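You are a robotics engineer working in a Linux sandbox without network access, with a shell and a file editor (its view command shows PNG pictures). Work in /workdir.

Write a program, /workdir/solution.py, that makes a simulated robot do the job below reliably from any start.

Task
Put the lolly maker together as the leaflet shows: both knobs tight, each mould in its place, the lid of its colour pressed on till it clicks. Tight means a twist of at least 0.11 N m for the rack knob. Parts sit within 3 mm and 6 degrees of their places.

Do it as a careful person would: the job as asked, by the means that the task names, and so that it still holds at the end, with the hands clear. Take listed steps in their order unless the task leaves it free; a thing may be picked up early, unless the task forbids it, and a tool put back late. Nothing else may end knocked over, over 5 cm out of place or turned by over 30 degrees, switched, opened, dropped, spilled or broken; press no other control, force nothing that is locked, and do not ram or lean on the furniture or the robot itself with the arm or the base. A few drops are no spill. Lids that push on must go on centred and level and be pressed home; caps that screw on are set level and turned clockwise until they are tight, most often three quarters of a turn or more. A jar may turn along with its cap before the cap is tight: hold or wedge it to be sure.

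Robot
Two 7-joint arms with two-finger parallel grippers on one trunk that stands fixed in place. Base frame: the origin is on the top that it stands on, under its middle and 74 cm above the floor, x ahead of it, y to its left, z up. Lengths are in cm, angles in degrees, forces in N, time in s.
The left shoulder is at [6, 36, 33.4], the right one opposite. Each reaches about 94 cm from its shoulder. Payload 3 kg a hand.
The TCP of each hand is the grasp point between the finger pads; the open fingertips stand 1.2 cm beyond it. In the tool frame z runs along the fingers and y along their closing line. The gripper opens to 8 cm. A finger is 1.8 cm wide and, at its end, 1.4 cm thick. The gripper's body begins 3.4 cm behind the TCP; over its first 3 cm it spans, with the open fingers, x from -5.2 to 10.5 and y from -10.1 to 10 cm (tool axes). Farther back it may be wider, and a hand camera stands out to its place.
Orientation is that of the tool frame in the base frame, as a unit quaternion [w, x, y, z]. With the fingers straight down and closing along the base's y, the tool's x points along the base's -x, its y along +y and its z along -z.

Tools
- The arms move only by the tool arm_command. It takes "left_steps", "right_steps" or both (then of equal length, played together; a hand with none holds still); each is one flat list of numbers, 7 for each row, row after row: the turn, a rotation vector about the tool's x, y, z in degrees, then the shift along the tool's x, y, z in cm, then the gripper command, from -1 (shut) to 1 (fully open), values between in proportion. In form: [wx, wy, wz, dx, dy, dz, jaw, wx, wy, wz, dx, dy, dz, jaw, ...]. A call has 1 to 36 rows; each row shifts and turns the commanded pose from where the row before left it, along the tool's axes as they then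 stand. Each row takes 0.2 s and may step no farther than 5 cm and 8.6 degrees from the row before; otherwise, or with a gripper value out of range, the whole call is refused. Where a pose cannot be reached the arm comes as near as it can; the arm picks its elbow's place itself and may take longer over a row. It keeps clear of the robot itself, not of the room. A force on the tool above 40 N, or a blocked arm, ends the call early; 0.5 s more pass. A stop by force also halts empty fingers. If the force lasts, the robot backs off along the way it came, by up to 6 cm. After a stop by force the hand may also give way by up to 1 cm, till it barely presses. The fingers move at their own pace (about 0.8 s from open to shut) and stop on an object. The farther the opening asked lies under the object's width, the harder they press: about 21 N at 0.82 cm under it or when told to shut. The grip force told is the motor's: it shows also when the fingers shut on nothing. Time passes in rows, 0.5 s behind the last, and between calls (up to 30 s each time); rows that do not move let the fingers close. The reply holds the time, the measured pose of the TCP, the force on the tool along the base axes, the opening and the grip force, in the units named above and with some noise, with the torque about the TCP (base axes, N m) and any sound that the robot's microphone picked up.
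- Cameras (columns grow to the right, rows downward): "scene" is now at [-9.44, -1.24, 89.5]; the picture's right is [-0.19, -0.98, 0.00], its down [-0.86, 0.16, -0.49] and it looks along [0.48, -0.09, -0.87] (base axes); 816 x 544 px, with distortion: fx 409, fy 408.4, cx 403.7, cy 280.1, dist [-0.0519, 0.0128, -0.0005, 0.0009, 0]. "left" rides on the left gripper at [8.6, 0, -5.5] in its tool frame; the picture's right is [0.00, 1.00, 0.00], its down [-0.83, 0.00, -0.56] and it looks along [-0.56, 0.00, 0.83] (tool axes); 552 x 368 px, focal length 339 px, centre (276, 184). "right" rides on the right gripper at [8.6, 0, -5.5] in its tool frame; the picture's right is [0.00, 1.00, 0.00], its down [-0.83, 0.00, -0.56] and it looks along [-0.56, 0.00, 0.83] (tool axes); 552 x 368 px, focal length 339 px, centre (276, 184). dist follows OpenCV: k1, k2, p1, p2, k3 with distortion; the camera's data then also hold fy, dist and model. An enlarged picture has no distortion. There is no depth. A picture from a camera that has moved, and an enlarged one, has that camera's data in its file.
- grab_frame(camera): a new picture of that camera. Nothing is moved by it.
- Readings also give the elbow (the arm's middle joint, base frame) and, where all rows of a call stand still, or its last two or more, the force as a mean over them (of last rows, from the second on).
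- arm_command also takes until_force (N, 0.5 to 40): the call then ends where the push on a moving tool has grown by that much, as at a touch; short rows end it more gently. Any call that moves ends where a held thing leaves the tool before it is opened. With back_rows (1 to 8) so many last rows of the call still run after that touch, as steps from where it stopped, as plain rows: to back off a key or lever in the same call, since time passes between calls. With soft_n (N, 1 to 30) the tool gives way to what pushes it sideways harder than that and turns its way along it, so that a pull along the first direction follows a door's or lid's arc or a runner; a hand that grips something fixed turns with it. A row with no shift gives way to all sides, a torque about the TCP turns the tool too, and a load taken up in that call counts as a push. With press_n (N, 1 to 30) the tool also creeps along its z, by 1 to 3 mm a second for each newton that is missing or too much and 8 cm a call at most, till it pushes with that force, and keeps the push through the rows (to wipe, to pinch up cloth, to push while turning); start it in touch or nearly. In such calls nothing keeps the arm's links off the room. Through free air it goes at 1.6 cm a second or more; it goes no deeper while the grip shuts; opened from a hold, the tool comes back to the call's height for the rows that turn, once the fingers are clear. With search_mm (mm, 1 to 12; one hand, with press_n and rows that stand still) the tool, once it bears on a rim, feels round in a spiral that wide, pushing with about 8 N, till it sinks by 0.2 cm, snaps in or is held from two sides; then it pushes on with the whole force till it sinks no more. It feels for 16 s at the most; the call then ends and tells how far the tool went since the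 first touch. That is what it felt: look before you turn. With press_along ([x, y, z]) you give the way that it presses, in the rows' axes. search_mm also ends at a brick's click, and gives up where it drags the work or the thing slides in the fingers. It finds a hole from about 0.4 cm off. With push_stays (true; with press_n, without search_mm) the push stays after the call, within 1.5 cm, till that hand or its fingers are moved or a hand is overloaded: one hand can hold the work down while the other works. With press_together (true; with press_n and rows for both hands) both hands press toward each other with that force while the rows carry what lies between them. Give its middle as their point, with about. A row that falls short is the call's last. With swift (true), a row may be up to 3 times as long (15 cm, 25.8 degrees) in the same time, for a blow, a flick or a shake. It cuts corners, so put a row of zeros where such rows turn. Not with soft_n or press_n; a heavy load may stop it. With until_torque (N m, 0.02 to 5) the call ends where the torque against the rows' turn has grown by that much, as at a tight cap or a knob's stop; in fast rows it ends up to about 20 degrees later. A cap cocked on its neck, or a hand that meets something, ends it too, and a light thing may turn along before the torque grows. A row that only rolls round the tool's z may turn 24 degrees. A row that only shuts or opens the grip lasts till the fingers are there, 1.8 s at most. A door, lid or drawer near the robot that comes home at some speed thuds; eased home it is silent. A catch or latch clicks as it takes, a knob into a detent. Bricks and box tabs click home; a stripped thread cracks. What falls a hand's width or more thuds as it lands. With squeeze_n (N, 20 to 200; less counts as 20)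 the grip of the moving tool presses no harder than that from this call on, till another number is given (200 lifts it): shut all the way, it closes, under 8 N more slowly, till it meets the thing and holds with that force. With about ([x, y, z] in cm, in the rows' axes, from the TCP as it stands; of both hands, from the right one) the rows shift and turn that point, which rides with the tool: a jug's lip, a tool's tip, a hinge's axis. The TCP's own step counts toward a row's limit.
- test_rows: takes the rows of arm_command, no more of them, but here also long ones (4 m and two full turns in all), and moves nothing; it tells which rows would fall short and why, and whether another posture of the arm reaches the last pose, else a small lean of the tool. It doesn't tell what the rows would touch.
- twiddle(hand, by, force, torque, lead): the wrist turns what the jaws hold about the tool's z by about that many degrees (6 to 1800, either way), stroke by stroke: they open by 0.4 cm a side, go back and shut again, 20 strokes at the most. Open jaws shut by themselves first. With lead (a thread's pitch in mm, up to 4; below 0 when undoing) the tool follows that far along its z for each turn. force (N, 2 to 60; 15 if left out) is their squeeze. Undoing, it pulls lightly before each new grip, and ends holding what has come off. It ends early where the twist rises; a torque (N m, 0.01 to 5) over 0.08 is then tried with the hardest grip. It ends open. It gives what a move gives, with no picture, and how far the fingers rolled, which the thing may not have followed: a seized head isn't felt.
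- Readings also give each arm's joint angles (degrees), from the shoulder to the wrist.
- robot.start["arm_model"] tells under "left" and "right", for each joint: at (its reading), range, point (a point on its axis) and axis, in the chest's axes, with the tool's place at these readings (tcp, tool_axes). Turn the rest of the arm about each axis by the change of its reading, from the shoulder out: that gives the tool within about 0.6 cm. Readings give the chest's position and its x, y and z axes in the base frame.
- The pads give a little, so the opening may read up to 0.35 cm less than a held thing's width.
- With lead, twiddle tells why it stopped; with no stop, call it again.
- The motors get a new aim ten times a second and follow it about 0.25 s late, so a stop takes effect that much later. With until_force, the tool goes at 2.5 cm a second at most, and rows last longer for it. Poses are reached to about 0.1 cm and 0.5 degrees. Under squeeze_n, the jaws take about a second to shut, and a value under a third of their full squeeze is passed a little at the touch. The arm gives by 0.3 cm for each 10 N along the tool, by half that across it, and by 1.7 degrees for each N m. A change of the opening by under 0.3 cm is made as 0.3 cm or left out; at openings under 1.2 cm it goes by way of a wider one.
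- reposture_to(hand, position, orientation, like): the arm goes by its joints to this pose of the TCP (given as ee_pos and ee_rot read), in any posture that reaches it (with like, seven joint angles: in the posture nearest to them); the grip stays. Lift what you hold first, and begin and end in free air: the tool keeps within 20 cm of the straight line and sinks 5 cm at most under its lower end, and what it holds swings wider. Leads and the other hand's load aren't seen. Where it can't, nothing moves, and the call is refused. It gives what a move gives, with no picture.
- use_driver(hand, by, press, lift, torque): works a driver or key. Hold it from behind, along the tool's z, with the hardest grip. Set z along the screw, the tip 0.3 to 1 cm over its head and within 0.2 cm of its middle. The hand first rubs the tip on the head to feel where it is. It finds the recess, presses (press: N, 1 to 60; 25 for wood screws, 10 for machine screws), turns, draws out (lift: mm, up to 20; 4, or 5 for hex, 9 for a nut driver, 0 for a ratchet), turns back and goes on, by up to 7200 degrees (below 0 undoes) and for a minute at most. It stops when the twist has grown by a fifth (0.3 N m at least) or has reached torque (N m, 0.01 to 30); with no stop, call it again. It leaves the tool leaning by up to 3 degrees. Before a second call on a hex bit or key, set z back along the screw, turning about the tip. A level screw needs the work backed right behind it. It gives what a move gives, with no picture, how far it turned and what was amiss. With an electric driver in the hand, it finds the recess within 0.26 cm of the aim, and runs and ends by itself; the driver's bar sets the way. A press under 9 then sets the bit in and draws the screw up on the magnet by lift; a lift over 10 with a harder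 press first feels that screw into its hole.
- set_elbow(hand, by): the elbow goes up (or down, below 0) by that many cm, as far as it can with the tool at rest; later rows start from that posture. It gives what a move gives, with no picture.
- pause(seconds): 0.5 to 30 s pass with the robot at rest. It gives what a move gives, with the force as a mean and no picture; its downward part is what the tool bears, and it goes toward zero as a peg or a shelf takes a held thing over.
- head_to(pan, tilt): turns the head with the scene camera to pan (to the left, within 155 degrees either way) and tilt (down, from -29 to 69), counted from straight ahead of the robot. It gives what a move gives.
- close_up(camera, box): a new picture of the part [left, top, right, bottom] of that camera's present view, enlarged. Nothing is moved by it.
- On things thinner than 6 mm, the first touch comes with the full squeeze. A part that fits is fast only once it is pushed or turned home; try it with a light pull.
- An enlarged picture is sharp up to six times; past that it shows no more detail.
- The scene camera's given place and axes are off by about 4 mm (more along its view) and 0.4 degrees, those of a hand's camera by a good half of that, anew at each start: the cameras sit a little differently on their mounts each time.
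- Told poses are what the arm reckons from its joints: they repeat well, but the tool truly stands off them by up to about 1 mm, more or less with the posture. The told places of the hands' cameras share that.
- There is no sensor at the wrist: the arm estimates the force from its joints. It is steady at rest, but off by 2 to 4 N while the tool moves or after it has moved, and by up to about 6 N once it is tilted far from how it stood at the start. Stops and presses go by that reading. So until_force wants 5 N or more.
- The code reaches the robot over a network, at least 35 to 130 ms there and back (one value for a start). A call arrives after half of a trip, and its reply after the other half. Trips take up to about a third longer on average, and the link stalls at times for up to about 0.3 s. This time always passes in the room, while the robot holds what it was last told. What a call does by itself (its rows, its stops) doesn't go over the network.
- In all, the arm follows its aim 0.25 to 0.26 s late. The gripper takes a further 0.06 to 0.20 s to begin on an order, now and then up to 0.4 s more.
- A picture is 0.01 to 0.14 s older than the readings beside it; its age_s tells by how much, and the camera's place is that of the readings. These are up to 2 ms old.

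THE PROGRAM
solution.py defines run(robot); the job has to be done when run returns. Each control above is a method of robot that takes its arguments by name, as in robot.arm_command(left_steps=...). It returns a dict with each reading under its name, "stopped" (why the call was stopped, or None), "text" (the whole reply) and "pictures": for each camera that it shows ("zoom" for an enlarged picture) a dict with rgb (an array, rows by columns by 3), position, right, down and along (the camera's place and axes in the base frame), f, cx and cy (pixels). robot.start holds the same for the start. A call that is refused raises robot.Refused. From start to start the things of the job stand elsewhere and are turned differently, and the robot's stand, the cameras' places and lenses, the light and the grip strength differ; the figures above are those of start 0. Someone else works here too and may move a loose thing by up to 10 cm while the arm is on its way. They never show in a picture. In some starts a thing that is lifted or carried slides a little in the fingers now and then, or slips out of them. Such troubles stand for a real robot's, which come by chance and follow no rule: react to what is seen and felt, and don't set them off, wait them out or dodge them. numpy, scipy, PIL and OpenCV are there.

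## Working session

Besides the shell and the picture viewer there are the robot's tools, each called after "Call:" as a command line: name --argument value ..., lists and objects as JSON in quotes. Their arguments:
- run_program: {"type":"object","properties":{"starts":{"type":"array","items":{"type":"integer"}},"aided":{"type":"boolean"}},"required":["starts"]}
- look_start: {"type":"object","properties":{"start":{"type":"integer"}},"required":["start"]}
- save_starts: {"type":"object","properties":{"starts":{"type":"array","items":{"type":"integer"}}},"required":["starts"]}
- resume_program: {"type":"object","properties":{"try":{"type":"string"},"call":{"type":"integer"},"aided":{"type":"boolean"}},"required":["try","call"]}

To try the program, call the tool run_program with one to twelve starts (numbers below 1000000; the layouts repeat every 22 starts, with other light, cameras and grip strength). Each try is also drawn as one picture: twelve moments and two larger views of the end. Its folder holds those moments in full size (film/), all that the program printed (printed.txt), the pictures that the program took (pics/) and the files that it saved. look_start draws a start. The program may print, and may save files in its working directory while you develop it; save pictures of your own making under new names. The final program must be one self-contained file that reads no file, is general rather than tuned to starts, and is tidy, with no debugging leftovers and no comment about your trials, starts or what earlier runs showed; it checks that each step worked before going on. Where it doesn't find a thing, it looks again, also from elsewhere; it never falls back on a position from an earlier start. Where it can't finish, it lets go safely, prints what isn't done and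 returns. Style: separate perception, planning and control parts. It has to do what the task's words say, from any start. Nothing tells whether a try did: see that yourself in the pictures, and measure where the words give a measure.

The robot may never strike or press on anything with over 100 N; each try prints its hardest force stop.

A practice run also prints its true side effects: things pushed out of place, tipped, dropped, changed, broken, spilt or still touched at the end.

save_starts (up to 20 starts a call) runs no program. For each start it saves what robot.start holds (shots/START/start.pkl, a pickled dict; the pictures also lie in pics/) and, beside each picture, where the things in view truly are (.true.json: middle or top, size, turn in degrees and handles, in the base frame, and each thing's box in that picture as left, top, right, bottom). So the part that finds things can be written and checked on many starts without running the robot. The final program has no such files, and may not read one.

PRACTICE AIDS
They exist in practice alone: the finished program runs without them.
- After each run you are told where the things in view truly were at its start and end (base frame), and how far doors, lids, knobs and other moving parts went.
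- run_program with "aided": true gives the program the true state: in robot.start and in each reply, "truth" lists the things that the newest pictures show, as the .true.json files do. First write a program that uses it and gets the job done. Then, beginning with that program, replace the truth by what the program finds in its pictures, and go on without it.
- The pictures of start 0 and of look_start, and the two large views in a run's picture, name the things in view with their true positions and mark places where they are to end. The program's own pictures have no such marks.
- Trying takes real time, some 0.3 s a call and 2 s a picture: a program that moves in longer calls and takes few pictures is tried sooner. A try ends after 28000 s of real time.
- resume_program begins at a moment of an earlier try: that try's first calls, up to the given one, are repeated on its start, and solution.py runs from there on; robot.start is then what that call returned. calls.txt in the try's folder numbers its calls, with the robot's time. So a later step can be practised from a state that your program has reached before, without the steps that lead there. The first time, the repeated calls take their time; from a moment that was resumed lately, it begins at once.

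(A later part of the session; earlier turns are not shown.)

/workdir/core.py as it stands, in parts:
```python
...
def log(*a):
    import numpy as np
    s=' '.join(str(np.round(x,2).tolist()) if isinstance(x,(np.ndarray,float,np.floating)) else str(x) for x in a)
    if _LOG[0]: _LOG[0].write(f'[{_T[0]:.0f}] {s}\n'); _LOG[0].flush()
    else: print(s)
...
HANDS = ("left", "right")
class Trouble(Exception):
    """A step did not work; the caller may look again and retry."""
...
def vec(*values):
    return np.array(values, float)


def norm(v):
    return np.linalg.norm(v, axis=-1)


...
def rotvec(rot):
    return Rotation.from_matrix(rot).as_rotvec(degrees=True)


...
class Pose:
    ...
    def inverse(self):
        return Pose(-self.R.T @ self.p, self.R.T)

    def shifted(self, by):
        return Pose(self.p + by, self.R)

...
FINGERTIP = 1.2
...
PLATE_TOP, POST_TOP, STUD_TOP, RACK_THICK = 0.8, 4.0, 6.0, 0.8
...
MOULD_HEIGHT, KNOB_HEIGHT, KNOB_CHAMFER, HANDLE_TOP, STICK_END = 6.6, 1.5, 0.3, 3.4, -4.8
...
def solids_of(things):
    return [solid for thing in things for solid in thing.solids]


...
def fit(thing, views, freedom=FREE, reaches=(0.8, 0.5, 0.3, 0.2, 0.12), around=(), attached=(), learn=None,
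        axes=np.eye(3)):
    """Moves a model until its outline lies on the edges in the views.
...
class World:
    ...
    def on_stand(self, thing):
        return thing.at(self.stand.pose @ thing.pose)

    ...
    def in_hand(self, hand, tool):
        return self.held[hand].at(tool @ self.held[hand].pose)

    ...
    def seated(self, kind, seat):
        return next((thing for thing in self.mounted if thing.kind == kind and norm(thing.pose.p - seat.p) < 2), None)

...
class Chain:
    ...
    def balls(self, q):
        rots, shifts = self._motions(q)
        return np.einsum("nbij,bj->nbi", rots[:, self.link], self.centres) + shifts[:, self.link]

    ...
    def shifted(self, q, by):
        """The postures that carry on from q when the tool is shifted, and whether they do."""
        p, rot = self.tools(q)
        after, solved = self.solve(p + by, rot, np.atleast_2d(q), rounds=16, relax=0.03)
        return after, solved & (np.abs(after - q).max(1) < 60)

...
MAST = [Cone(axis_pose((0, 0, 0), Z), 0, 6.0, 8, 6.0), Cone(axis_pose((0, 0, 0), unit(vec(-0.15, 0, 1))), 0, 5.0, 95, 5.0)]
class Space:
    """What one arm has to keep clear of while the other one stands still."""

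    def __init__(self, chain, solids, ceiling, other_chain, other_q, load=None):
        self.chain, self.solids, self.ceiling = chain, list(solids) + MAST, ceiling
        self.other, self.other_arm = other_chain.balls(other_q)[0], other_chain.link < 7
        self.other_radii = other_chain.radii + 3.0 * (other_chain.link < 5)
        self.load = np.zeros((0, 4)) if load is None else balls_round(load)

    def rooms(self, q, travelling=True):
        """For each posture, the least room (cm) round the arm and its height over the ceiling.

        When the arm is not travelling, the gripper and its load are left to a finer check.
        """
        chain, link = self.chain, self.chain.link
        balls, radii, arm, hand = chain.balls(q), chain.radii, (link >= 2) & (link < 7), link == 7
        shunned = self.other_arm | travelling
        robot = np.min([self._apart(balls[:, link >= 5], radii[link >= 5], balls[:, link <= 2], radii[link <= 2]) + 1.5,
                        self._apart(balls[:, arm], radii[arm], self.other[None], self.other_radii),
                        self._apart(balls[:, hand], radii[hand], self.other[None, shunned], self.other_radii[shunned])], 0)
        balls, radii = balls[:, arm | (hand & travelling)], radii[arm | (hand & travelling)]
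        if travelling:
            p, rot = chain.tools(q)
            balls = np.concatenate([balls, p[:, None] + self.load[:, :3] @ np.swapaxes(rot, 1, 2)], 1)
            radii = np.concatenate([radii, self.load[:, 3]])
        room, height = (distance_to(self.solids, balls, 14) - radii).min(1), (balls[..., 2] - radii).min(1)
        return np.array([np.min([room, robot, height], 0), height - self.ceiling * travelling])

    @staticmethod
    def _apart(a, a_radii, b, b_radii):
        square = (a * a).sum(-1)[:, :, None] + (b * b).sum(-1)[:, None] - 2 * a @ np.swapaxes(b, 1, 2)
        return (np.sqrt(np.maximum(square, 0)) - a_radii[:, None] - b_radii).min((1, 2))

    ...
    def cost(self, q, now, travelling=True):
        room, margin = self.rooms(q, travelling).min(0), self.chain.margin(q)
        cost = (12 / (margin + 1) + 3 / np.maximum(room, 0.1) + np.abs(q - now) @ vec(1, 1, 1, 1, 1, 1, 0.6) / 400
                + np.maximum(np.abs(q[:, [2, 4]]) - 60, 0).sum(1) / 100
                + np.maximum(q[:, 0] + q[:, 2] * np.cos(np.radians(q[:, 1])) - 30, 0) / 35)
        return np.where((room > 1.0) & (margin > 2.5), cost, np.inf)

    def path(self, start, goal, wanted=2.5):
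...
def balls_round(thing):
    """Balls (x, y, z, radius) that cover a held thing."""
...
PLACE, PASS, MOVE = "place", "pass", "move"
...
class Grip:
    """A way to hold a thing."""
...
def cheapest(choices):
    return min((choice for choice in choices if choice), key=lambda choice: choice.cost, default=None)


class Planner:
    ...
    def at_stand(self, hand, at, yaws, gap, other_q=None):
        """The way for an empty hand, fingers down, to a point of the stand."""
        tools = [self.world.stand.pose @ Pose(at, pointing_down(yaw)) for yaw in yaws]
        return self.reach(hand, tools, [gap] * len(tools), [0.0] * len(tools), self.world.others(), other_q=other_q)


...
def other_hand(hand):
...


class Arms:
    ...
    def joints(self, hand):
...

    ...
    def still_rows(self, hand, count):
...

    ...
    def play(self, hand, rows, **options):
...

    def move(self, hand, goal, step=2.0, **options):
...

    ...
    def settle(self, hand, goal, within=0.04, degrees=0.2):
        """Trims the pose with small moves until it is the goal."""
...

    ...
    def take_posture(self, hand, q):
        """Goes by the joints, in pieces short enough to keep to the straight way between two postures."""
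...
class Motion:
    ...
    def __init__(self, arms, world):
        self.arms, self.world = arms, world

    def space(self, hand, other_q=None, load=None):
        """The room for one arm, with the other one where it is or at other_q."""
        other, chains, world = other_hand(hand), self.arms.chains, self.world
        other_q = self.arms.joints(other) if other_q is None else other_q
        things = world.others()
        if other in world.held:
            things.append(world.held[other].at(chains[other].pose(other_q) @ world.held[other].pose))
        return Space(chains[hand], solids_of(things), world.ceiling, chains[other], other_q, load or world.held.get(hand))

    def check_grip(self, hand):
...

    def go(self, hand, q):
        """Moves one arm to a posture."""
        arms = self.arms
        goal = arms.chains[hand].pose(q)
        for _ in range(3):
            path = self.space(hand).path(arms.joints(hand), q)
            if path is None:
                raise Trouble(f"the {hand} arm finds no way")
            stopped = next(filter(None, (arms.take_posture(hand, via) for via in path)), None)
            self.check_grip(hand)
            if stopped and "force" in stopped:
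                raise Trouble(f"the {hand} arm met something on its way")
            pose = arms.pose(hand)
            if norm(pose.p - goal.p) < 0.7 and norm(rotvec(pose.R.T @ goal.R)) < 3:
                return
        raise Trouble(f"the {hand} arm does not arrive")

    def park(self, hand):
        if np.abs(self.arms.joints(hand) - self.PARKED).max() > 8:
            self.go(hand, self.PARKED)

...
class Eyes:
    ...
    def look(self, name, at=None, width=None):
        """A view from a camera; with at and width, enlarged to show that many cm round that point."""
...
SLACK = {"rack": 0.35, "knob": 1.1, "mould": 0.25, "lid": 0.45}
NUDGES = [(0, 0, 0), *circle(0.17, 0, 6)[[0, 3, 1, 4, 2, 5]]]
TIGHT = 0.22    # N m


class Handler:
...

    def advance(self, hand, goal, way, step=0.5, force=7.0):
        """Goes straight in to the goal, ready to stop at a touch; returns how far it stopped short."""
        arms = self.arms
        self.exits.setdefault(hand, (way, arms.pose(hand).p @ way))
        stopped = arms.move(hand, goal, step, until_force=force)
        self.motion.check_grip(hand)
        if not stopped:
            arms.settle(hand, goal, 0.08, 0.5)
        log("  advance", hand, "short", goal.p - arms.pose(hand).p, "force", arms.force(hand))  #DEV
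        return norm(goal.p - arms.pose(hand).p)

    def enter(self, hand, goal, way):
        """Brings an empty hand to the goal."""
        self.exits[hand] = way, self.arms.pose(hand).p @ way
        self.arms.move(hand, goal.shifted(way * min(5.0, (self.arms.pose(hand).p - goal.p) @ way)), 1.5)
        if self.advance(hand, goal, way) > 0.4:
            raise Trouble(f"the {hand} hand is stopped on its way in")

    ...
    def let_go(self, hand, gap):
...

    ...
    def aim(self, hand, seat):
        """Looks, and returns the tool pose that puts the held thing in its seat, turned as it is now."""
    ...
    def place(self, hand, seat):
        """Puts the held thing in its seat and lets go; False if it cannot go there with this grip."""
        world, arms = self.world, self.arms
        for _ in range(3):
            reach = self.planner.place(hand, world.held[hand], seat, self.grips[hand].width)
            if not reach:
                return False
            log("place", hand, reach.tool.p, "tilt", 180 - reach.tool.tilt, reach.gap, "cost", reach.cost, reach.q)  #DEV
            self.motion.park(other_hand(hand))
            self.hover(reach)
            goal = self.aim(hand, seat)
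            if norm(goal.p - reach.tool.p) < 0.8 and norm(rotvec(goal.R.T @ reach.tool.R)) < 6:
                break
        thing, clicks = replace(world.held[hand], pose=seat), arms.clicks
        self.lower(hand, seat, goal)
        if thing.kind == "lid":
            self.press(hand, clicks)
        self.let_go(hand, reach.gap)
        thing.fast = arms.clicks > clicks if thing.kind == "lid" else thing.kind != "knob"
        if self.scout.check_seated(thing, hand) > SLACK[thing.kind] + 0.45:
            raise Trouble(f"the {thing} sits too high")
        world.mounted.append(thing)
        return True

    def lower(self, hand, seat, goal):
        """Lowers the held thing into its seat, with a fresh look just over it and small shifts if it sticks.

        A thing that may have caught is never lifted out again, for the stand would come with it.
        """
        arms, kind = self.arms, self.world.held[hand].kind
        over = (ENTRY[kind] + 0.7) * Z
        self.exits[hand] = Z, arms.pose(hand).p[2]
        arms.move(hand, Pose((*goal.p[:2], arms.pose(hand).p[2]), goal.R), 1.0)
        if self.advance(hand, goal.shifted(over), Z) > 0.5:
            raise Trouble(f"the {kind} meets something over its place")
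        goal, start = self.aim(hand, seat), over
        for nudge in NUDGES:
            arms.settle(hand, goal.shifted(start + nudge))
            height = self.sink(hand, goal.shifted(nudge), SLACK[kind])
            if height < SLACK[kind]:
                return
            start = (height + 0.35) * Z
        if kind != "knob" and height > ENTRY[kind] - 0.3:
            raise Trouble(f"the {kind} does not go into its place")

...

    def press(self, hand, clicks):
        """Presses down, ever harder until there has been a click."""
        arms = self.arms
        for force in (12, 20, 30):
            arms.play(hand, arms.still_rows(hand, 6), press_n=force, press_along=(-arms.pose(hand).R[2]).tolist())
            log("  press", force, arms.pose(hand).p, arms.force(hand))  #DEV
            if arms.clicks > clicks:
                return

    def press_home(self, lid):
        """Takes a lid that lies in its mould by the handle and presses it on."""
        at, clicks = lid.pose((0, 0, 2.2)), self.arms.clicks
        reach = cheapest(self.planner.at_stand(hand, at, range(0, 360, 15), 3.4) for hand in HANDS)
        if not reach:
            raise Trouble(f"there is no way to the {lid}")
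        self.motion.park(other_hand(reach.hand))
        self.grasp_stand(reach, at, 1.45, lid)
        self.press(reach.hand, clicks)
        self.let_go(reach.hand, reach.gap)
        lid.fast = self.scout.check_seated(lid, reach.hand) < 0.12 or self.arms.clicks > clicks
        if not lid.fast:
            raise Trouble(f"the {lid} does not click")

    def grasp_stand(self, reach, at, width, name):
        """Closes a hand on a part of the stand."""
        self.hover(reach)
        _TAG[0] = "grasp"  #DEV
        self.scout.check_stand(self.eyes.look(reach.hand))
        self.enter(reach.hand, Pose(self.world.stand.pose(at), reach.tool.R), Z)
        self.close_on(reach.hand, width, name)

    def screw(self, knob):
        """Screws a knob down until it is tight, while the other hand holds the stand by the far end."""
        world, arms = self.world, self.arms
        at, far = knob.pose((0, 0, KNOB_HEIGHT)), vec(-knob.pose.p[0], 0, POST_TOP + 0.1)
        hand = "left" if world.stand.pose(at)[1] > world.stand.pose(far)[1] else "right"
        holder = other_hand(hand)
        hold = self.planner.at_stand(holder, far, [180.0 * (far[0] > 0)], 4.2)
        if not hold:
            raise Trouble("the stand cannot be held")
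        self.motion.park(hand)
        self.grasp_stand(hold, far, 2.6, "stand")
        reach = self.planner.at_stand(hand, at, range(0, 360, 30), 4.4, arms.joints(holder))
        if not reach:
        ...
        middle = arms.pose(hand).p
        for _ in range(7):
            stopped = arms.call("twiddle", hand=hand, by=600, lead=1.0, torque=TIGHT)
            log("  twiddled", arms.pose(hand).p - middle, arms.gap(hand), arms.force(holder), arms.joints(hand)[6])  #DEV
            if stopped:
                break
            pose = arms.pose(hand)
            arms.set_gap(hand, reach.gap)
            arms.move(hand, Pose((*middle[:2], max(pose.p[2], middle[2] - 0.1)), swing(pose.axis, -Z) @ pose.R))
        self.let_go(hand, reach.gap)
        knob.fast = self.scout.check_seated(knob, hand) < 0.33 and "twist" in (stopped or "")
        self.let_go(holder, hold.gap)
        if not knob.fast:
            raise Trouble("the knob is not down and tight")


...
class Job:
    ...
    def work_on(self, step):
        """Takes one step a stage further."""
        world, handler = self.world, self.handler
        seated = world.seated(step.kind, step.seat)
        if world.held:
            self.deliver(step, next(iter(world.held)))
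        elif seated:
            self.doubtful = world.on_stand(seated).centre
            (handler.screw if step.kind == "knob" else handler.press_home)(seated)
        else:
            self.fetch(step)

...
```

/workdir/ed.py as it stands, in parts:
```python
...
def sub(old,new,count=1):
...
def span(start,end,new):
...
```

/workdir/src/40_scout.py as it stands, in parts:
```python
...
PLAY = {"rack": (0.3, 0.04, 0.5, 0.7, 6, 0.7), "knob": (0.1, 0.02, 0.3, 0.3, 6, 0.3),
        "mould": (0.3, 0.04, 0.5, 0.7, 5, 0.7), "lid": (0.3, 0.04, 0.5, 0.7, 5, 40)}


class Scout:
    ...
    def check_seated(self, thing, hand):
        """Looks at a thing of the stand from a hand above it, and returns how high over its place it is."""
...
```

View /tmp/a.png

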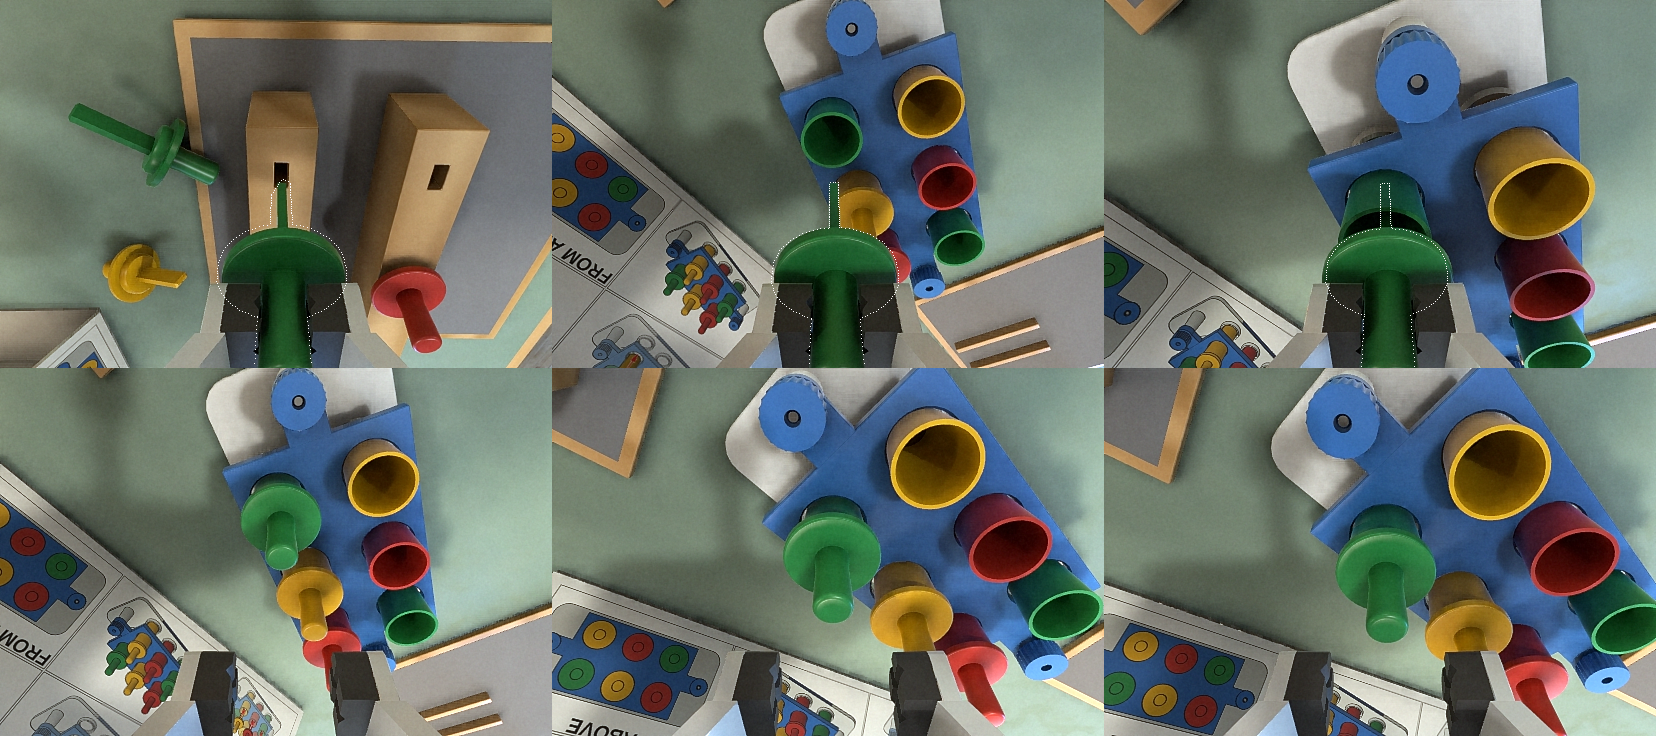

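```bash
cd /workdir && cat src/10_views.py | sed -n 95,298p
```

```text
    @property
    def pose(self):
        return self.told @ self.camera.mount

    def project(self, points):
        q = self.pose.local(points)
        return self.middle + self.f * q[..., :2] / np.maximum(q[..., 2:], 0.5) - 0.5

    def scale(self, point):
        """Roughly, pixels to the centimetre at a point."""
        sight = self.pose.local(point)
        return self.f / max(sight[2], 0.7 * norm(sight))

    def shows(self, uv):
        height, width = self.open.shape
        u, v = np.rint(uv[..., 0]).astype(int), np.rint(uv[..., 1]).astype(int)
        inside = (u > 1) & (u < width - 2) & (v > 1) & (v < height - 2)
        return inside & (self.open[v.clip(0, height - 1), u.clip(0, width - 1)] > 0)

    def paint(self, image, corners, value):
        hull = cv2.convexHull(np.rint(self.project(corners).clip(-4000, 4000) * 8).astype(np.int32))
        cv2.fillConvexPoly(image, hull, value, shift=3)

    def mask_robot(self, boxes, centres, radii):
        """Leaves out the boxes that cover the grippers and the balls that cover the arms."""
        for box in boxes:
            corners = Box(box.pose, box.half + max(0.18, 4 / self.scale(box.pose.p))).corners()
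            if self.pose.local(corners)[:, 2].min() > 1:
                self.paint(self.open, corners, 0)
        for centre, radius in zip(centres, radii):
            sight = centre - self.pose.p
            if sight @ self.pose.axis > 1.5 * radius:
                self.paint(self.open, axis_pose(centre, sight)(circle(radius, 0, 12)), 0)

    def on_level(self, uv, z):
        """Where the rays through these pixels reach the height z."""
        rays = np.column_stack([(uv + 0.5 - self.middle) / self.f, np.ones(len(uv))]) @ self.pose.R.T
        return self.pose.p + rays * (z - self.pose.p[2]) / np.minimum(rays[:, 2:], -0.05)

    def silhouette(self, solids):
        image = np.zeros(self.open.shape, np.uint8)
        for solid in solids:
            self.paint(image, solid.corners(), 1)
        return image


def hidden_by(solids, points, eye, ahead=0.25):
    """For which points the line to the eye, from that far ahead of them on, meets the boxes round the solids."""
    hidden = np.zeros(len(points), bool)
    middle = points.mean(0)
    spread, sight = norm(points - middle).max(), unit(eye - middle)
    for solid in solids:
        if norm(np.cross(solid.pose.p - middle, sight)) > solid.reach + spread:
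            continue
        if isinstance(solid, Cone):
            z0, r0, z1, r1 = solid.ends
            radius = 0.93 * max(r0, r1)
            solid = Box(solid.pose @ Pose((0, 0, (z0 + z1) / 2)), (radius, radius, (z1 - z0) / 2))
        start = solid.pose.local(points)
        way = unit(solid.pose.local(eye) - start) + 1e-9
        a, b = (-solid.half - start) / way, (solid.half - start) / way
        hidden |= np.maximum(np.minimum(a, b).max(1), ahead) < np.maximum(a, b).min(1)
    return hidden


class Hull:
    """The convex outline of some corners as an eye sees it."""

    def __init__(self, eye, corners):
        rays = unit(corners - eye)
        flat = rays @ axis_pose(eye, rays.mean(0)).R
        order = cv2.convexHull((flat[:, :2] / np.maximum(flat[:, 2:], 0.02)).astype(np.float32), returnPoints=False)[:, 0]
        ring = np.append(order, order[0])
        self.eye, self.corners = eye, corners[ring]
        self.normals = unit(np.cross(rays[ring[1:]], rays[ring[:-1]]))
        self.along = np.append(0, np.cumsum(norm(np.diff(self.corners, axis=0))))

    def points(self, spacing):
        at = np.arange(spacing / 2, max(self.along[-1], spacing), spacing)
        edge = (np.searchsorted(self.along, at) - 1).clip(0, len(self.normals) - 1)
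        return np.stack([np.interp(at, self.along, c) for c in self.corners.T], 1), self.normals[edge]

    def holds(self, points):
        return ((points - self.eye) @ self.normals.T < 0).all(1)


def plate_corners():
    radius = 1.8
    return np.vstack([circle(radius, PLATE_TOP, 32, (x * (12.5 - radius), y * (5.8 - radius)))
                      for x in (-1, 1) for y in (-1, 1)])


FIGURES = {kind: [solid.corners() for solid in solids] for kind, solids in SOLIDS.items()}
FIGURES.update(stand=[plate_corners()], leaflet=FIGURES["leaflet"][:2], knob=[np.vstack(FIGURES["knob"])],
               tray=[Box(Pose((0, 0, TRAY_TOP)), (*(TRAY_HALF - TRAY_RIM), 0)).corners()])
OPENINGS = {"rack": [(circle(BORE, 0.12, 32, at), circle(BORE, RACK_THICK - 0.12, 32, at)) for at in SEATS]}


def outline(thing, view):
    """Points on the thing's silhouette, and the outward directions there in the picture."""
    eye, pixel = view.pose, 1 / view.scale(thing.centre)
    hulls = [Hull(eye.p, thing.pose(corners)) for corners in FIGURES[thing.kind]]
    spacing = max(2.5 * pixel, 0.12, hulls[0].along[-1] / 200)
    found = []
    for hull in hulls:
        points, normals = hull.points(spacing)
        keep = ~np.any([other.holds(points + 1.5 * pixel * normals) for other in hulls], 0)
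        found.append((points[keep], normals[keep]))
    for rims in OPENINGS.get(thing.kind, ()):
        for rim, facing in itertools.permutations([Hull(eye.p, thing.pose(corners)) for corners in rims]):
            points, normals = rim.points(spacing)
            keep = facing.holds(points)
            found.append((points[keep], -normals[keep]))
    points, normals = map(np.vstack, zip(*found))
    return points, unit(normals @ eye.R[:, :2])


def find_edges(view, material, uv, normals, reach):
    """How far along each normal the material really ends (pixels), and whether it does."""
    step = max(0.75, reach / 12)
    count = int(reach / step) + 4
    offsets = (np.arange(-count, count) + 0.5) * step
    profile = sample(view.maps[material], uv[:, None] + offsets[:, None] * normals[:, None])
    total = np.pad(np.cumsum(profile, 1), ((0, 0), (1, 0)))
    fall = np.minimum((2 * total[:, 3:-3] - total[:, :-6] - total[:, 6:]) / 3, 1.5)
    places = np.arange(3 - count, count - 2) * step
    best = (fall * (1 - 0.45 * np.abs(places) / reach)).argmax(1)
    near = places[best][:, None] + np.arange(-3, 4) * 0.7
    change = norm(np.diff(sample(view.rgb, uv[:, None] + near[..., None] * normals[:, None]), axis=1)) ** 3 + 1e-12
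    return (change * (near[:, 1:] - 0.35)).sum(1) / change.sum(1), fall[np.arange(len(uv)), best] > 0.35


@dataclass
class Fit:
    thing: Thing
    support: float
    seen: float

    @property
    def good(self):
        return self.support > 0.6 and self.seen > 0.2


FREE, LEVEL, RESTING = (3, 3, 3, 40, 40, 40), (3, 3, 1, 0.01, 0.01, 40), (3, 3, 0.02, 0.01, 0.01, 40)
MATERIAL = {"stand": "bright", "tray": "grey", "leaflet": "paper", "holders": "wood"}


def fit(thing, views, freedom=FREE, reaches=(0.8, 0.5, 0.3, 0.2, 0.12), around=(), attached=(), learn=None,
        axes=np.eye(3)):
    """Moves a model until its outline lies on the edges in the views.

    freedom is the doubt about its start (cm along, degrees about the axes). The things around
    may hide it; attached things, given in its frame, move with it. Each view may be off by its
    camera's slack; with learn, that camera's place on its mount is solved for as well.
    """
    first = thing
    doubt = np.concatenate([freedom[:3], np.radians(freedom[3:]), [0.25] * 3, [np.radians(0.25)] * 3,
                            np.repeat([0.03 if learn else view.camera.slack for view in views], 2)])
    frame = block_diag(axes, axes, np.eye(len(doubt) - 6))
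    prior, state, support, seen = frame @ np.diag(doubt ** -2.0) @ frame.T, np.zeros(len(doubt)), 0.0, 0.0
    around = [(other.colour, other.solids) for other in around]
    for reach in reaches:
        rows, misses, scales, counts = [], [], [], np.zeros(2)
        pieces = [thing, *(other.at(thing.pose @ other.pose) for other in attached)]
        for (k, view), piece in itertools.product(enumerate(views), pieces):
            points, normals = outline(piece, view)
            material = MATERIAL.get(piece.kind, piece.colour)
            scale, eye = view.scale(thing.centre), view.pose
            uv = view.project(points) + state[12 + 2 * k:14 + 2 * k] * scale
            visible = view.shows(uv)
            for colour, solids in around + [(other.colour, other.solids) for other in pieces if other is not piece]:
                visible &= ~hidden_by(solids, points, eye.p, -15 if colour == material else 0.25)
            counts += visible.sum(), len(points)
            if not visible.any():
                continue
            offset, found = find_edges(view, material, uv[visible], normals[visible], max(2.5, reach * scale))
            points, normals = points[visible][found], normals[visible][found]
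            q = eye.local(points)
            slope = view.f / q[:, 2:] * np.column_stack([normals, -(normals * q[:, :2]).sum(1) / q[:, 2]])
            row = np.zeros((len(q), len(state)))
            row[:, :3] = slope @ eye.R.T
            row[:, 3:6] = np.cross(points - thing.centre, row[:, :3])
            if view.camera is learn:
                row[:, 6:12] = -np.hstack([slope, np.cross(q, slope)])
            row[:, 12 + 2 * k:14 + 2 * k] = normals * scale
            rows.append(row)
            misses.append(offset[found])
            scales.append(np.full(len(q), scale))
        if sum(map(len, rows)) < 8:
            return Fit(first, 0.0, counts[0] / max(counts[1], 1))
        rows, misses, scales = np.vstack(rows), np.concatenate(misses), np.concatenate(scales)
        step = np.zeros(len(state))
        for width in (0.6, 0.3, 0.2):
            tolerance = np.maximum(0.8, width * reach * scales)
            weight = 1 / (1 + ((misses - rows @ step) / tolerance) ** 2) ** 2 / (2 * tolerance) ** 2
            step = np.linalg.solve(rows.T @ (weight[:, None] * rows) + prior, rows.T @ (weight * misses) - prior @ state)
        state += step
        spin = turn(step[3:6], np.degrees(1))
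        thing = thing.at(Pose(thing.centre + step[:3] + spin @ (thing.pose.p - thing.centre), spin @ thing.pose.R))
        if learn:
            learn.mount = learn.mount @ Pose(step[6:9], turn(step[9:12], np.degrees(1)))
        support = (np.abs(misses - rows @ step) < np.maximum(1.3, 0.085 * scales)).sum() / counts[0]
        seen = counts[0] / counts[1]
    return Fit(thing, support, seen)
```

```bash
cd /workdir && for r in 46 47 48 51 65; do echo == $r; awk '/STEP/{s=$0} /advance/{a=1;next} a&&/held/{ if (s ~ /lid/ && prev ~ /place/) print; a=0} /place |pick |pass /{prev=$0} /sunk/{if (s ~ /lid/) print}' runs/024_start$r/log.txt | sed 's/-0\.0,/0,/g; s/, /,/g' | sed -E 's/([0-9]\.[0-9]{2})[0-9]+/\1/g' | cut -c1-110; done
```

```text
== 46
[1164]   held [-0.07,0.01,0.05] [-0.4,0.66,-46.39] sup 0.93 0.49 1 gap 1.44
[1178]   held [0.15,0.0,-0.15] [-0.05,-0.33,-2.22] sup 0.96 0.13 1 gap 1.47
[1186]   sunk [0.04,-0.05,0.12] force [-1.3,-0.9,2.2]
[1214]   held [0.05,0.0,0.03] [-0.1,-0.43,-2.93] sup 1.0 0.5 1 gap 1.47
[1230]   held [0.01,0.01,0.01] [0.01,-0.12,0.24] sup 1.0 0.12 1 gap 1.47
[1238]   sunk [0.07,-0.07,0.09] force [0.5,0.6,5.5]
[1261]   held [-0.24,0.01,0.11] [0.06,0.15,-30.0] sup 0.94 0.49 1 gap 1.39
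[1272]   held [0.16,0.0,-0.01] [-0.02,-0.16,-3.16] sup 0.78 0.12 1 gap 1.48
[1281]   sunk [0.11,-0.08,0.02] force [0.9,0.2,4.3]
[1374]   held [0.04,-0.01,-0.17] [-1.0,-0.08,-11.38] sup 1.0 0.48 1 gap 1.48
[1383]   held [0.05,-0.01,-0.04] [-0.04,0.14,-4.06] sup 0.85 0.07 1 gap 1.48
[1392]   sunk [0.02,0.06,0.3] force [1.8,-1.9,1.7]
[1421]   held [-0.09,0,0.17] [-0.29,0.01,-34.59] sup 0.96 0.5 1 gap 1.44
[1436]   held [0.05,0.01,0.01] [0.08,0.2,-0.15] sup 1.0 0.09 1 gap 1.46
[1444]   sunk [0.03,-0.07,0.01] force [0.3,0.5,3.5]
[1510]   held [0.01,-0.01,-0.15] [-0.03,-0.6,1.21] sup 1.0 0.29 1 gap 1.47
[1517]   held [0.0,-0.02,0.05] [-0.09,-0.16,-1.12] sup 1.0 0.06 1 gap 1.47
[1526]   sunk [0.01,0.03,0.15] force [-0.2,-0.2,2.1]
== 47
[1110]   held [-0.06,0.01,0.03] [0,1.89,5.51] sup 0.89 0.48 1 gap 1.46
[1126]   held [0.0,-0.01,0.03] [-0.03,-0.01,1.08] sup 1.0 0.08 1 gap 1.46
[1134]   sunk [0.04,-0.1,0.12] force [1.8,0.5,3.7]
[1202]   held [0.02,-0.01,0.04] [-0.25,1.11,-25.39] sup 1.0 0.5 1 gap 1.49
[1208]   held [-0.05,-0.01,0.02] [-0.14,-0.42,-5.89] sup 0.92 0.13 1 gap 1.49
[1214]   sunk [0.05,0,0.08] force [0.9,0.5,1.5]
[1245]   held [-0.14,0.02,-0.14] [-0.17,-0.83,-20.61] sup 0.99 0.47 1 gap 1.49
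[1258]   held [0.04,0.01,0.0] [0.04,-0.17,-0.22] sup 1.0 0.06 1 gap 1.49
[1266]   sunk [-0.01,-0.02,0.19] force [0.3,-0.4,2.5]
[1330]   held [0.01,-0.01,-0.02] [0,-0.27,-0.21] sup 1.0 0.49 1 gap 1.46
[1336]   held [0.05,-0.01,-0.12] [-0.04,0.03,0.93] sup 1.0 0.08 1 gap 1.46
[1344]   sunk [0.03,0.08,0.24] force [0.3,-0.2,2.2]
[1409]   held [-0.02,0.01,-0.06] [-0.21,-0.59,3.75] sup 0.98 0.48 1 gap 1.46
[1416]   held [0.12,0.0,-0.08] [-0.02,0.32,-1.67] sup 1.0 0.09 1 gap 1.46
[1424]   sunk [0.07,-0.06,0.08] force [-0.7,1.2,1.3]
[1551]   held [-0.05,0.01,0.05] [0.19,0.05,-0.45] sup 1.0 0.49 1 gap 1.46
[1557]   held [0.03,0.01,0.03] [0.05,0.04,2.85] sup 1.0 0.08 1 gap 1.46
[1566]   sunk [0.01,0.01,0.08] force [2.0,0.4,3.1]
== 48
[1232]   held [-0.1,-0.01,0.04] [-0.18,1.31,8.05] sup 0.91 0.48 1 gap 1.43
[1247]   held [0.1,0,-0.13] [0.03,-0.01,1.39] sup 0.95 0.1 1 gap 1.46
[1255]   sunk [0.04,-0.03,-0.03] force [0.4,1.9,-0.5]
[1279]   held [-0.18,0.0,0.08] [-0.12,-0.04,-5.73] sup 1.0 0.48 1 gap 1.43
[1292]   held [0.12,0.01,-0.12] [0.09,0.0,1.44] sup 1.0 0.08 1 gap 1.46
[1300]   sunk [0.08,0.01,-0.05] force [-0.4,0.6,0.0]
[1326]   held [-0.13,0.01,-0.1] [0.15,0.01,-44.61] sup 0.85 0.47 3 gap 1.46
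[1339]   held [0.0,0.01,0.01] [0.03,-0.05,-3.55] sup 1.0 0.07 1 gap 1.46
[1348]   sunk [0.04,0.01,0.09] force [-1.1,1.5,0.0]
[1415]   held [0.1,0,0.02] [0.78,3.4,27.15] sup 0.86 0.5 1 gap 1.48
[1422]   held [-0.03,0.0,0.03] [0.27,-0.12,3.3] sup 0.96 0.12 1 gap 1.48
[1430]   sunk [0.06,0.0,-0.0] force [-0.2,-0.2,5.2]
[1502]   held [0.08,0.0,-0.03] [-0.06,0.39,2.98] sup 1.0 0.49 1 gap 1.46
[1509]   held [-0.01,0.0,-0.01] [0.03,-0.12,-4.58] sup 0.96 0.13 1 gap 1.46
[1517]   sunk [0.06,0.05,0.09] force [1.1,-0.6,1.9]
[1587]   held [0.16,-0.01,-0.18] [-0.06,-0.5,-3.86] sup 1.0 0.29 1 gap 1.48
[1594]   held [-0.02,0,0.05] [0.0,0.08,0.89] sup 1.0 0.05 1 gap 1.48
[1603]   sunk [0.05,0.05,0.15] force [2.3,-1.5,4.5]
== 51
[1193]   held [-0.02,0.02,-0.15] [0.61,-0.85,-3.35] sup 0.97 0.46 1 gap 1.5
[1210]   held [-0.1,-0.01,0.12] [-0.16,-0.58,3.76] sup 0.95 0.1 1 gap 1.5
[1218]   sunk [-0.01,-0.03,0.08] force [-0.6,0.9,-0.6]
[1242]   held [0.11,-0.01,-0.13] [0.23,-0.33,-82.47] sup 1.0 0.48 2 gap 1.5
[1255]   held [0.05,0,0.01] [-0.05,-0.01,1.0] sup 1.0 0.1 1 gap 1.5
[1263]   sunk [0.0,-0.09,0.15] force [1.5,0.4,-1.9]
[1288]   held [-0.08,0.0,-0.05] [-0.03,0.24,-89.19] sup 0.76 0.48 2 gap 1.46
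[1302]   held [0.04,0,0.07] [0.03,0.01,-1.48] sup 0.91 0.11 1 gap 1.46
[1310]   sunk [0.06,0.02,0.09] force [1.1,-0.7,0.1]
[1334]   held [-0.02,0,-0.1] [1.42,0.62,-2.3] sup 1.0 0.2 1 gap 1.46
[1352]   held [0.0,0.0,0.0] [0,0.0,0.0] sup 0.0 0.05 1 gap 1.46
[1360]   sunk [0,-0.03,0.05] force [0.5,0.3,1.0]
[1426]   held [0.02,-0.01,-0.28] [-0.24,-0.02,1.35] sup 1.0 0.47 1 gap 1.46
[1432]   held [-0.03,0.0,0.04] [0.06,-0.3,-0.85] sup 0.9 0.1 1 gap 1.46
[1440]   sunk [0.04,0.04,0.11] force [-3.2,-2.8,-2.9]
[1507]   held [0.04,0.02,-0.25] [0.04,-0.35,3.34] sup 0.98 0.28 1 gap 1.5
[1514]   held [0.0,0.0,0.0] [0,0,0.0] sup 0.0 0.03 1 gap 1.5
[1522]   sunk [0.08,0.03,0.18] force [-0.4,-1.8,-0.5]
== 65
[1234]   held [0.01,0,-0.06] [-0.11,1.23,7.54] sup 0.86 0.48 1 gap 1.48
[1249]   held [0.03,0.0,0.01] [0.23,-0.21,5.37] sup 0.92 0.12 1 gap 1.48
[1257]   sunk [-0.03,-0.02,0.03] force [0.6,-0.9,3.1]
[1278]   held [-0.01,0.0,-0.13] [0.07,-0.24,-22.57] sup 1.0 0.48 1 gap 1.48
[1294]   held [0.01,0.0,0.05] [0.04,-0.58,-2.45] sup 0.92 0.12 1 gap 1.48
[1302]   sunk [-0.01,-0.03,0.0] force [1.7,0.1,0.2]
[1324]   held [-0.11,0.01,-0.03] [0.33,0.77,-92.44] sup 0.71 0.49 7 gap 1.48
[1337]   held [-0.06,0.0,0.1] [0.08,-0.46,-2.17] sup 0.92 0.13 1 gap 1.48
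[1344]   sunk [-0.02,-0.02,-0.03] force [1.4,0.2,2.3]
[1408]   held [-0.03,-0.01,-0.16] [-0.13,0.09,2.62] sup 1.0 0.48 1 gap 1.48
[1414]   held [-0.08,0.0,0.16] [-0.03,-0.8,-4.49] sup 0.96 0.12 1 gap 1.48
[1420]   sunk [-0.01,0.02,0.01] force [-0.1,-1.7,1.4]
[1550]   held [0.03,0.0,0.06] [0.21,0.04,-0.01] sup 1.0 0.5 1 gap 1.48
[1558]   held [0.02,0.0,-0.0] [0.06,-0.32,1.37] sup 1.0 0.14 1 gap 1.48
[1566]   sunk [0.02,0,0.09] force [0.7,0.0,1.5]
[1624]   held [-0.01,0.0,-0.03] [-0.24,0.43,5.66] sup 0.98 0.49 1 gap 1.48
[1633]   held [-0.07,0.01,0.05] [0.06,-0.14,-1.03] sup 1.0 0.07 1 gap 1.48
[1641]   sunk [0.03,0.03,0.09] force [1.1,0.3,1.2]
```

```bash
cd /workdir && cp -r src src_ctx5 && python - <<'E'
from ed import *
# 1. screwing grip higher
sub('''        at, far = knob.pose((0, 0, KNOB_HEIGHT)), vec(-knob.pose.p[0], 0, POST_TOP + 0.1)
''','''        at = knob.pose((0, 0, FINGERTIP + 0.85))    # the turning fingers have to stay well over the rack
        far = vec(-knob.pose.p[0], 0, POST_TOP + 0.1)
''')
sub("max(pose.p[2], middle[2] - 0.1)","max(pose.p[2], middle[2] - 0.2)")
# 2. margins
span('''    def __init__(self, chain, solids, ceiling, other_chain, other_q, load=None):''','''    def rooms(''','''    SPARE = vec(3, 3, 3, 3, 3, 1, 1, 0.5)    # for each link, the further room that the robot keeps from the other arm

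    def __init__(self, chain, solids, ceiling, other_chain, other_q, load=None, barred=()):
        self.chain, self.solids, self.ceiling, self.barred = chain, list(solids) + MAST, ceiling, barred
        self.other, self.other_arm = other_chain.balls(other_q), other_chain.link < 7
        self.spans = (chain.radii[:, None] + other_chain.radii
                      + np.maximum.outer(self.SPARE[chain.link], self.SPARE[other_chain.link]))
        self.load = np.zeros((0, 4)) if load is None else balls_round(load)

''')
span('''        shunned = self.other_arm | travelling''','''        balls, radii = balls[:, arm | (hand''','''        wrist, shoulder, shunned = link >= 5, link <= 2, self.other_arm | travelling
        robot = np.min([self._apart(balls[:, wrist], balls[:, shoulder], radii[wrist, None] + radii[shoulder] - 0.5),
                        self._apart(balls[:, arm], self.other, self.spans[arm]),
                        self._apart(balls[:, hand], self.other[:, shunned], self.spans[hand][:, shunned])], 0)
''')
sub("def _apart(a, a_radii, b, b_radii):","def _apart(a, b, spans):")
sub("(np.sqrt(np.maximum(square, 0)) - a_radii[:, None] - b_radii).min((1, 2))","(np.sqrt(np.maximum(square, 0)) - spans).min((1, 2))")
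sub('''np.cos(np.radians(q[:, 1])) - 30, 0) / 35)
''','''np.cos(np.radians(q[:, 1])) - 30, 0) / 35
                + sum(10 * (np.abs(q - barred)[:, :5].max(1) < 22) for barred in self.barred))
''')
sub('''        self.arms, self.world = arms, world

    def space(''','''        self.arms, self.world = arms, world
        self.barred = {hand: [] for hand in HANDS}    # the postures that an arm has failed to get to

    def space(''')
sub('''        return Space(chains[hand], solids_of(things), world.ceiling, chains[other], other_q, load or world.held.get(hand))''',
'''        return Space(chains[hand], solids_of(things), world.ceiling, chains[other], other_q,
                     load or world.held.get(hand), self.barred[hand])''')
span('''        arms = self.arms
        goal = arms.chains[hand].pose(q)''','''    def park(''','''        arms, failure = self.arms, "does not arrive"
        goal = arms.chains[hand].pose(q)
        for _ in range(3):
            path = self.space(hand).path(arms.joints(hand), q)
            if path is None:
                failure = "finds no way"
                break
            stopped = next(filter(None, (arms.take_posture(hand, via) for via in path)), None)
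            self.check_grip(hand)
            if stopped and "force" in stopped:
                failure = "met something on its way"
                break
            pose = arms.pose(hand)
            if norm(pose.p - goal.p) < 0.7 and norm(rotvec(pose.R.T @ goal.R)) < 3:
                return
        self.barred[hand].append(q)
        raise Trouble(f"the {hand} arm {failure}")

''')
# 3b. advance repeats after a stop
span('''    def advance(self, hand, goal, way, step=0.5, force=7.0):''','''    def enter(''','''    def advance(self, hand, goal, way, force=7.0):
        """Goes straight in to the goal, or until it is stopped twice at one place; returns how far it stopped short."""
        arms, step, short = self.arms, 0.5, np.inf
        self.exits.setdefault(hand, (way, arms.pose(hand).p @ way))
        while True:
            stopped = arms.move(hand, goal, step, until_force=force)
            self.motion.check_grip(hand)
            if not stopped:
                arms.settle(hand, goal, 0.08, 0.5)
            step, before, short = 0.25, short, norm(goal.p - arms.pose(hand).p)
            log("  advance", hand, "short", goal.p - arms.pose(hand).p, "force", arms.force(hand))  #DEV
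            if not stopped or short < 0.35 or short > before - 0.3:
                return short

''')
# 3a. reseat
span('''        thing, clicks = replace(world.held[hand], pose=seat), arms.clicks''','''    def lower(''','''        self.put_in(hand, seat, goal, reach.gap)
        return True

    def put_in(self, hand, seat, goal, gap):
        """Lowers the held thing into its seat, presses it on if it is a lid, lets go and checks it."""
        thing, clicks = replace(self.world.held[hand], pose=seat), self.arms.clicks
        self.lower(hand, seat, goal)
        if thing.kind == "lid" and not thing.fast:
            thing.fast = self.press(hand, clicks)
        thing.fast |= thing.kind in ("rack", "mould")
        self.let_go(hand, gap)
        if self.scout.check_seated(thing, hand) > SLACK[thing.kind] + 0.45:
            raise Trouble(f"the {thing} sits too high")
        self.world.mounted.append(thing)

''')
sub('''        self.exits[hand] = Z, arms.pose(hand).p[2]
''','''        self.exits.setdefault(hand, (Z, arms.pose(hand).p[2]))
''')
span('''    def press(self, hand, clicks):''','''    def grasp_stand(''','''    def press(self, hand, clicks):
        """Presses down, ever harder until there has been a click; False if there is none."""
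        arms = self.arms
        for force in (12, 20, 30):
            arms.play(hand, arms.still_rows(hand, 6), press_n=force, press_along=(-arms.pose(hand).R[2]).tolist())
            log("  press", force, arms.pose(hand).p, arms.force(hand))  #DEV
            if arms.clicks > clicks:
                return True
        return False

    def reseat(self, lid):
        """Lifts a lid that has not clicked a little way: either its mould comes along, or it is pressed on afresh."""
        world, arms = self.world, self.arms
        at, seat = lid.pose((0, 0, 2.2)), lid.pose
        reach = cheapest(self.planner.at_stand(hand, at, range(0, 360, 15), 3.4) for hand in HANDS)
        if not reach:
            raise Trouble(f"there is no way to the {lid}")
        hand = reach.hand
        self.motion.park(other_hand(hand))
        self.grasp_stand(reach, at, 1.45, lid)
        world.mounted.remove(lid)
        world.held[hand] = lid.at(arms.pose(hand).inverse() @ world.stand.pose @ seat)
        self.grips[hand] = Grip(PLACE, world.held[hand].pose.inverse(), 1.45, reach.gap, 0.0)
        arms.move(hand, arms.pose(hand).shifted(TRIAL_LIFT * Z), 0.5)
        goal = self.aim(hand, seat)
        world.held[hand].fast = self.scout.is_lifted(world.seated("mould", seat.shifted(-MOULD_HEIGHT * Z)), hand)
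        self.put_in(hand, seat, goal, reach.gap)
        if not world.seated("lid", seat).fast:
            raise Trouble(f"the {lid} does not click")

''')
sub('''TIGHT = 0.22    # N m
''','''TIGHT = 0.22    # N m
''')
sub("(handler.screw if step.kind == \"knob\" else handler.press_home)(seated)","(handler.screw if step.kind == \"knob\" else handler.reseat)(seated)")
sub('''        "mould": (0.3, 0.04, 0.5, 0.7, 5, 0.7), "lid": (0.3, 0.04, 0.5, 0.7, 5, 40)}
''','''        "mould": (0.3, 0.04, 0.5, 0.7, 5, 0.7), "lid": (0.3, 0.04, 0.5, 0.7, 5, 40)}
TRIAL_LIFT = 3.2    # lifted by this much, a lid's stick is still in its mould and the mould still in the rack
''')
s=open('src/40_scout.py').read()
s+='''
    def is_lifted(self, mould, hand):
        """Whether a mould has come up with the lid that the hand has lifted."""
        world = self.world
        _TAG[0] = "lifted"  #DEV
        view, resting = self.eyes.look(hand), world.on_stand(mould)
        around = [world.in_hand(hand, self.arms.pose(hand)), *(world.on_stand(other) for other in world.mounted if other is not mould)]
        down, up = (fit(resting.at(resting.pose.shifted(lift * Z)), [view], (0.05, 0.05, 0.05, 0.5, 0.5, 0.5), (0.2, 0.12), around)
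                    for lift in (0, TRIAL_LIFT))
        log("  lifted? down", down.support, down.seen, "up", up.support, up.seen)  #DEV
        return up.support > max(down.support + 0.2, 0.6)
'''
open('src/40_scout.py','w').write(s)
E
cat mock.py | wc -l; sed -n 1,400p mock.py | cut -c1-260 | grep -n "snap\|fast\|weld\|lid" | head -30; cat d3.py | head -30; cat build.py m1.py
```

```text
182
32:        s.P={t.kind:points_of(t) for t in things if t.kind in('mould','lid','knob','rack')}; s.stand=[t for t in things if t.kind=='stand'][0]; s.tool={h:s.ch[h].pose(s.q[h]) for h in HANDS}
48:        for so,t in [(so,t) for t in s.things for so in t.solids[:2 if t.kind=='leaflet' else 9]]+hands:
79:        d=distance_to(t.solids,P); L=t.pose.local(P)
115:        for k,z,at in [('mould',PLATE_TOP,h) for h in SEATS]+[('lid',7.4,h) for h in SEATS]+[('rack',POST_TOP,(0,0))]:
118:        if min(P[:,2].min(),*(s.inside(o,P) for o in others))<.5 and (t.pose.tilt<10 or t.kind=='lid'): return
121:            ax=direction(s.rng.uniform(0,360),{'mould':86,'lid':115}.get(t.kind,0)); t.pose=axis_pose(t.centre+s.rng.normal(0,.5,3),ax); t.pose.p[2]-=t.pose(s.P[t.kind])[:,2].min()
149:            if press_n and press_n>15 and own and own.kind=='lid' and own.pose.p[2]<7.7 and own not in s.clicked: s.clicked.add(own); s.heard='snap'
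160:                        if own and own.kind=='lid' and getattr(b,'kind',0)=='mould' and norm(b.pose.local(own.pose.p)[:2])<.3: s.clicked.add(own); s.heard='snap'
def viewing(target, heading, elevation, distance):
    rot = pointing_down(heading, elevation - 90 + CAMERA_PITCH)
    return Pose(target - direction(heading, 90 + elevation) * distance - rot @ CAMERA_AT, rot)
def run(robot):
    _LOG[0]=open('log.txt','w'); log('begin',_time.time())
    A=Arms(robot); E=Eyes(A); T=robot.start['truth']; _pickle.dump(T,open('truth.pkl','wb'))
    solids=[box_between((-60,-100,0),(130,100,27))]
    PARK=vec(-30,-15,0,105,0,88,-20)
    def space(h): return Space(A.chains[h],solids,A.chains[other_hand(h)],PARK)
    def goq(h,q):
        p=Space(A.chains[h],solids,A.chains[other_hand(h)],A.joints(other_hand(h))).path(A.joints(h),q)
        if p is None: log('no path'); return False
        for w in p: A.take_posture(h,w)
        return True
    def best(h,poses,extra=0):
        q,c=space(h).postures(poses,A.joints(h)); c=c+extra; k=c.argmin(); return c[k],q[k]
    def goto(h,poses,extra=0):
        c,q=best(h,poses,extra); return np.isfinite(c) and goq(h,q)
    goq('left',PARK); goq('right',PARK)
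    _TAG[0]='wide'; v=E.look('scene'); table=Table(v); pl=coloured_places(v,table); spots=spots_covering(pl,15)
    log('spots',np.array(spots)[:,:2])
    _TAG[0]='survey'; E.look('scene',(pl.min(0)+pl.max(0))/2,norm(np.ptp(pl,axis=0)))
    ps=[(hd,el) for hd in range(0,360,45) for el in (88,76,64)]; ex=np.array([(88-el)*.05 for hd,el in ps])
    P=lambda s:[viewing(s,hd,el,44/np.sin(np.radians(el))) for hd,el in ps]
    who=[min(HANDS,key=lambda h:best(h,P(s),ex)[0]) for s in spots]; log(who)
    for h in HANDS:
        for s,w in zip(spots,who):
            if w==h and goto(h,P(s),ex): E.look(h)
        goq(h,PARK)
    solids[:]=[Box(flat_pose(26,23,13,50),(24,10,14)),box_between((-10,-60,0),(110,70,9.6))]
#!/usr/bin/env python3
# build.py [dev-suffix-file | final]
import sys,glob,re
src=''.join(open(f).read() for f in sorted(glob.glob('/workdir/src/*.py')))
if len(sys.argv)>1 and sys.argv[1]=='final':
    src=''.join(l for l in src.splitlines(True) if '#DEV' not in l)
    open('/workdir/solution.py','w').write(src)
else:
    src=open('/workdir/devhead.py').read()+src
    src+=open('/workdir/devtail.py').read(); open('/workdir/core.py','w').write(src)
    if len(sys.argv)>1: open('/workdir/solution.py','w').write(src+open(sys.argv[1]).read())
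import sys,os,core,mock,time,traceback
from core import *
exec(open(sys.argv[1]).read(),core.__dict__)
for n in map(int,sys.argv[2:]):
    S=mock.Sim(n%22,mock.layout(n%22),n,float(os.environ.get('SLIP',0))); d=f'/workdir/mk/{n}'; os.system(f'rm -rf {d}; mkdir -p {d}'); os.chdir(d); core._N[0]=0; t0=time.time()
    S.moves=int(os.environ.get('MOVES',0))
    try: core.run(S)
    except Exception: print(traceback.format_exc()[-900:])
    print(n,'sim',round(S.t),'real',round(time.time()-t0),'clicked',len(S.clicked),'knobs',list(S.spin.values()),flush=True); os.system('grep "SIM " log.txt | cut -c1-150 | head'); os.chdir('/workdir')
```

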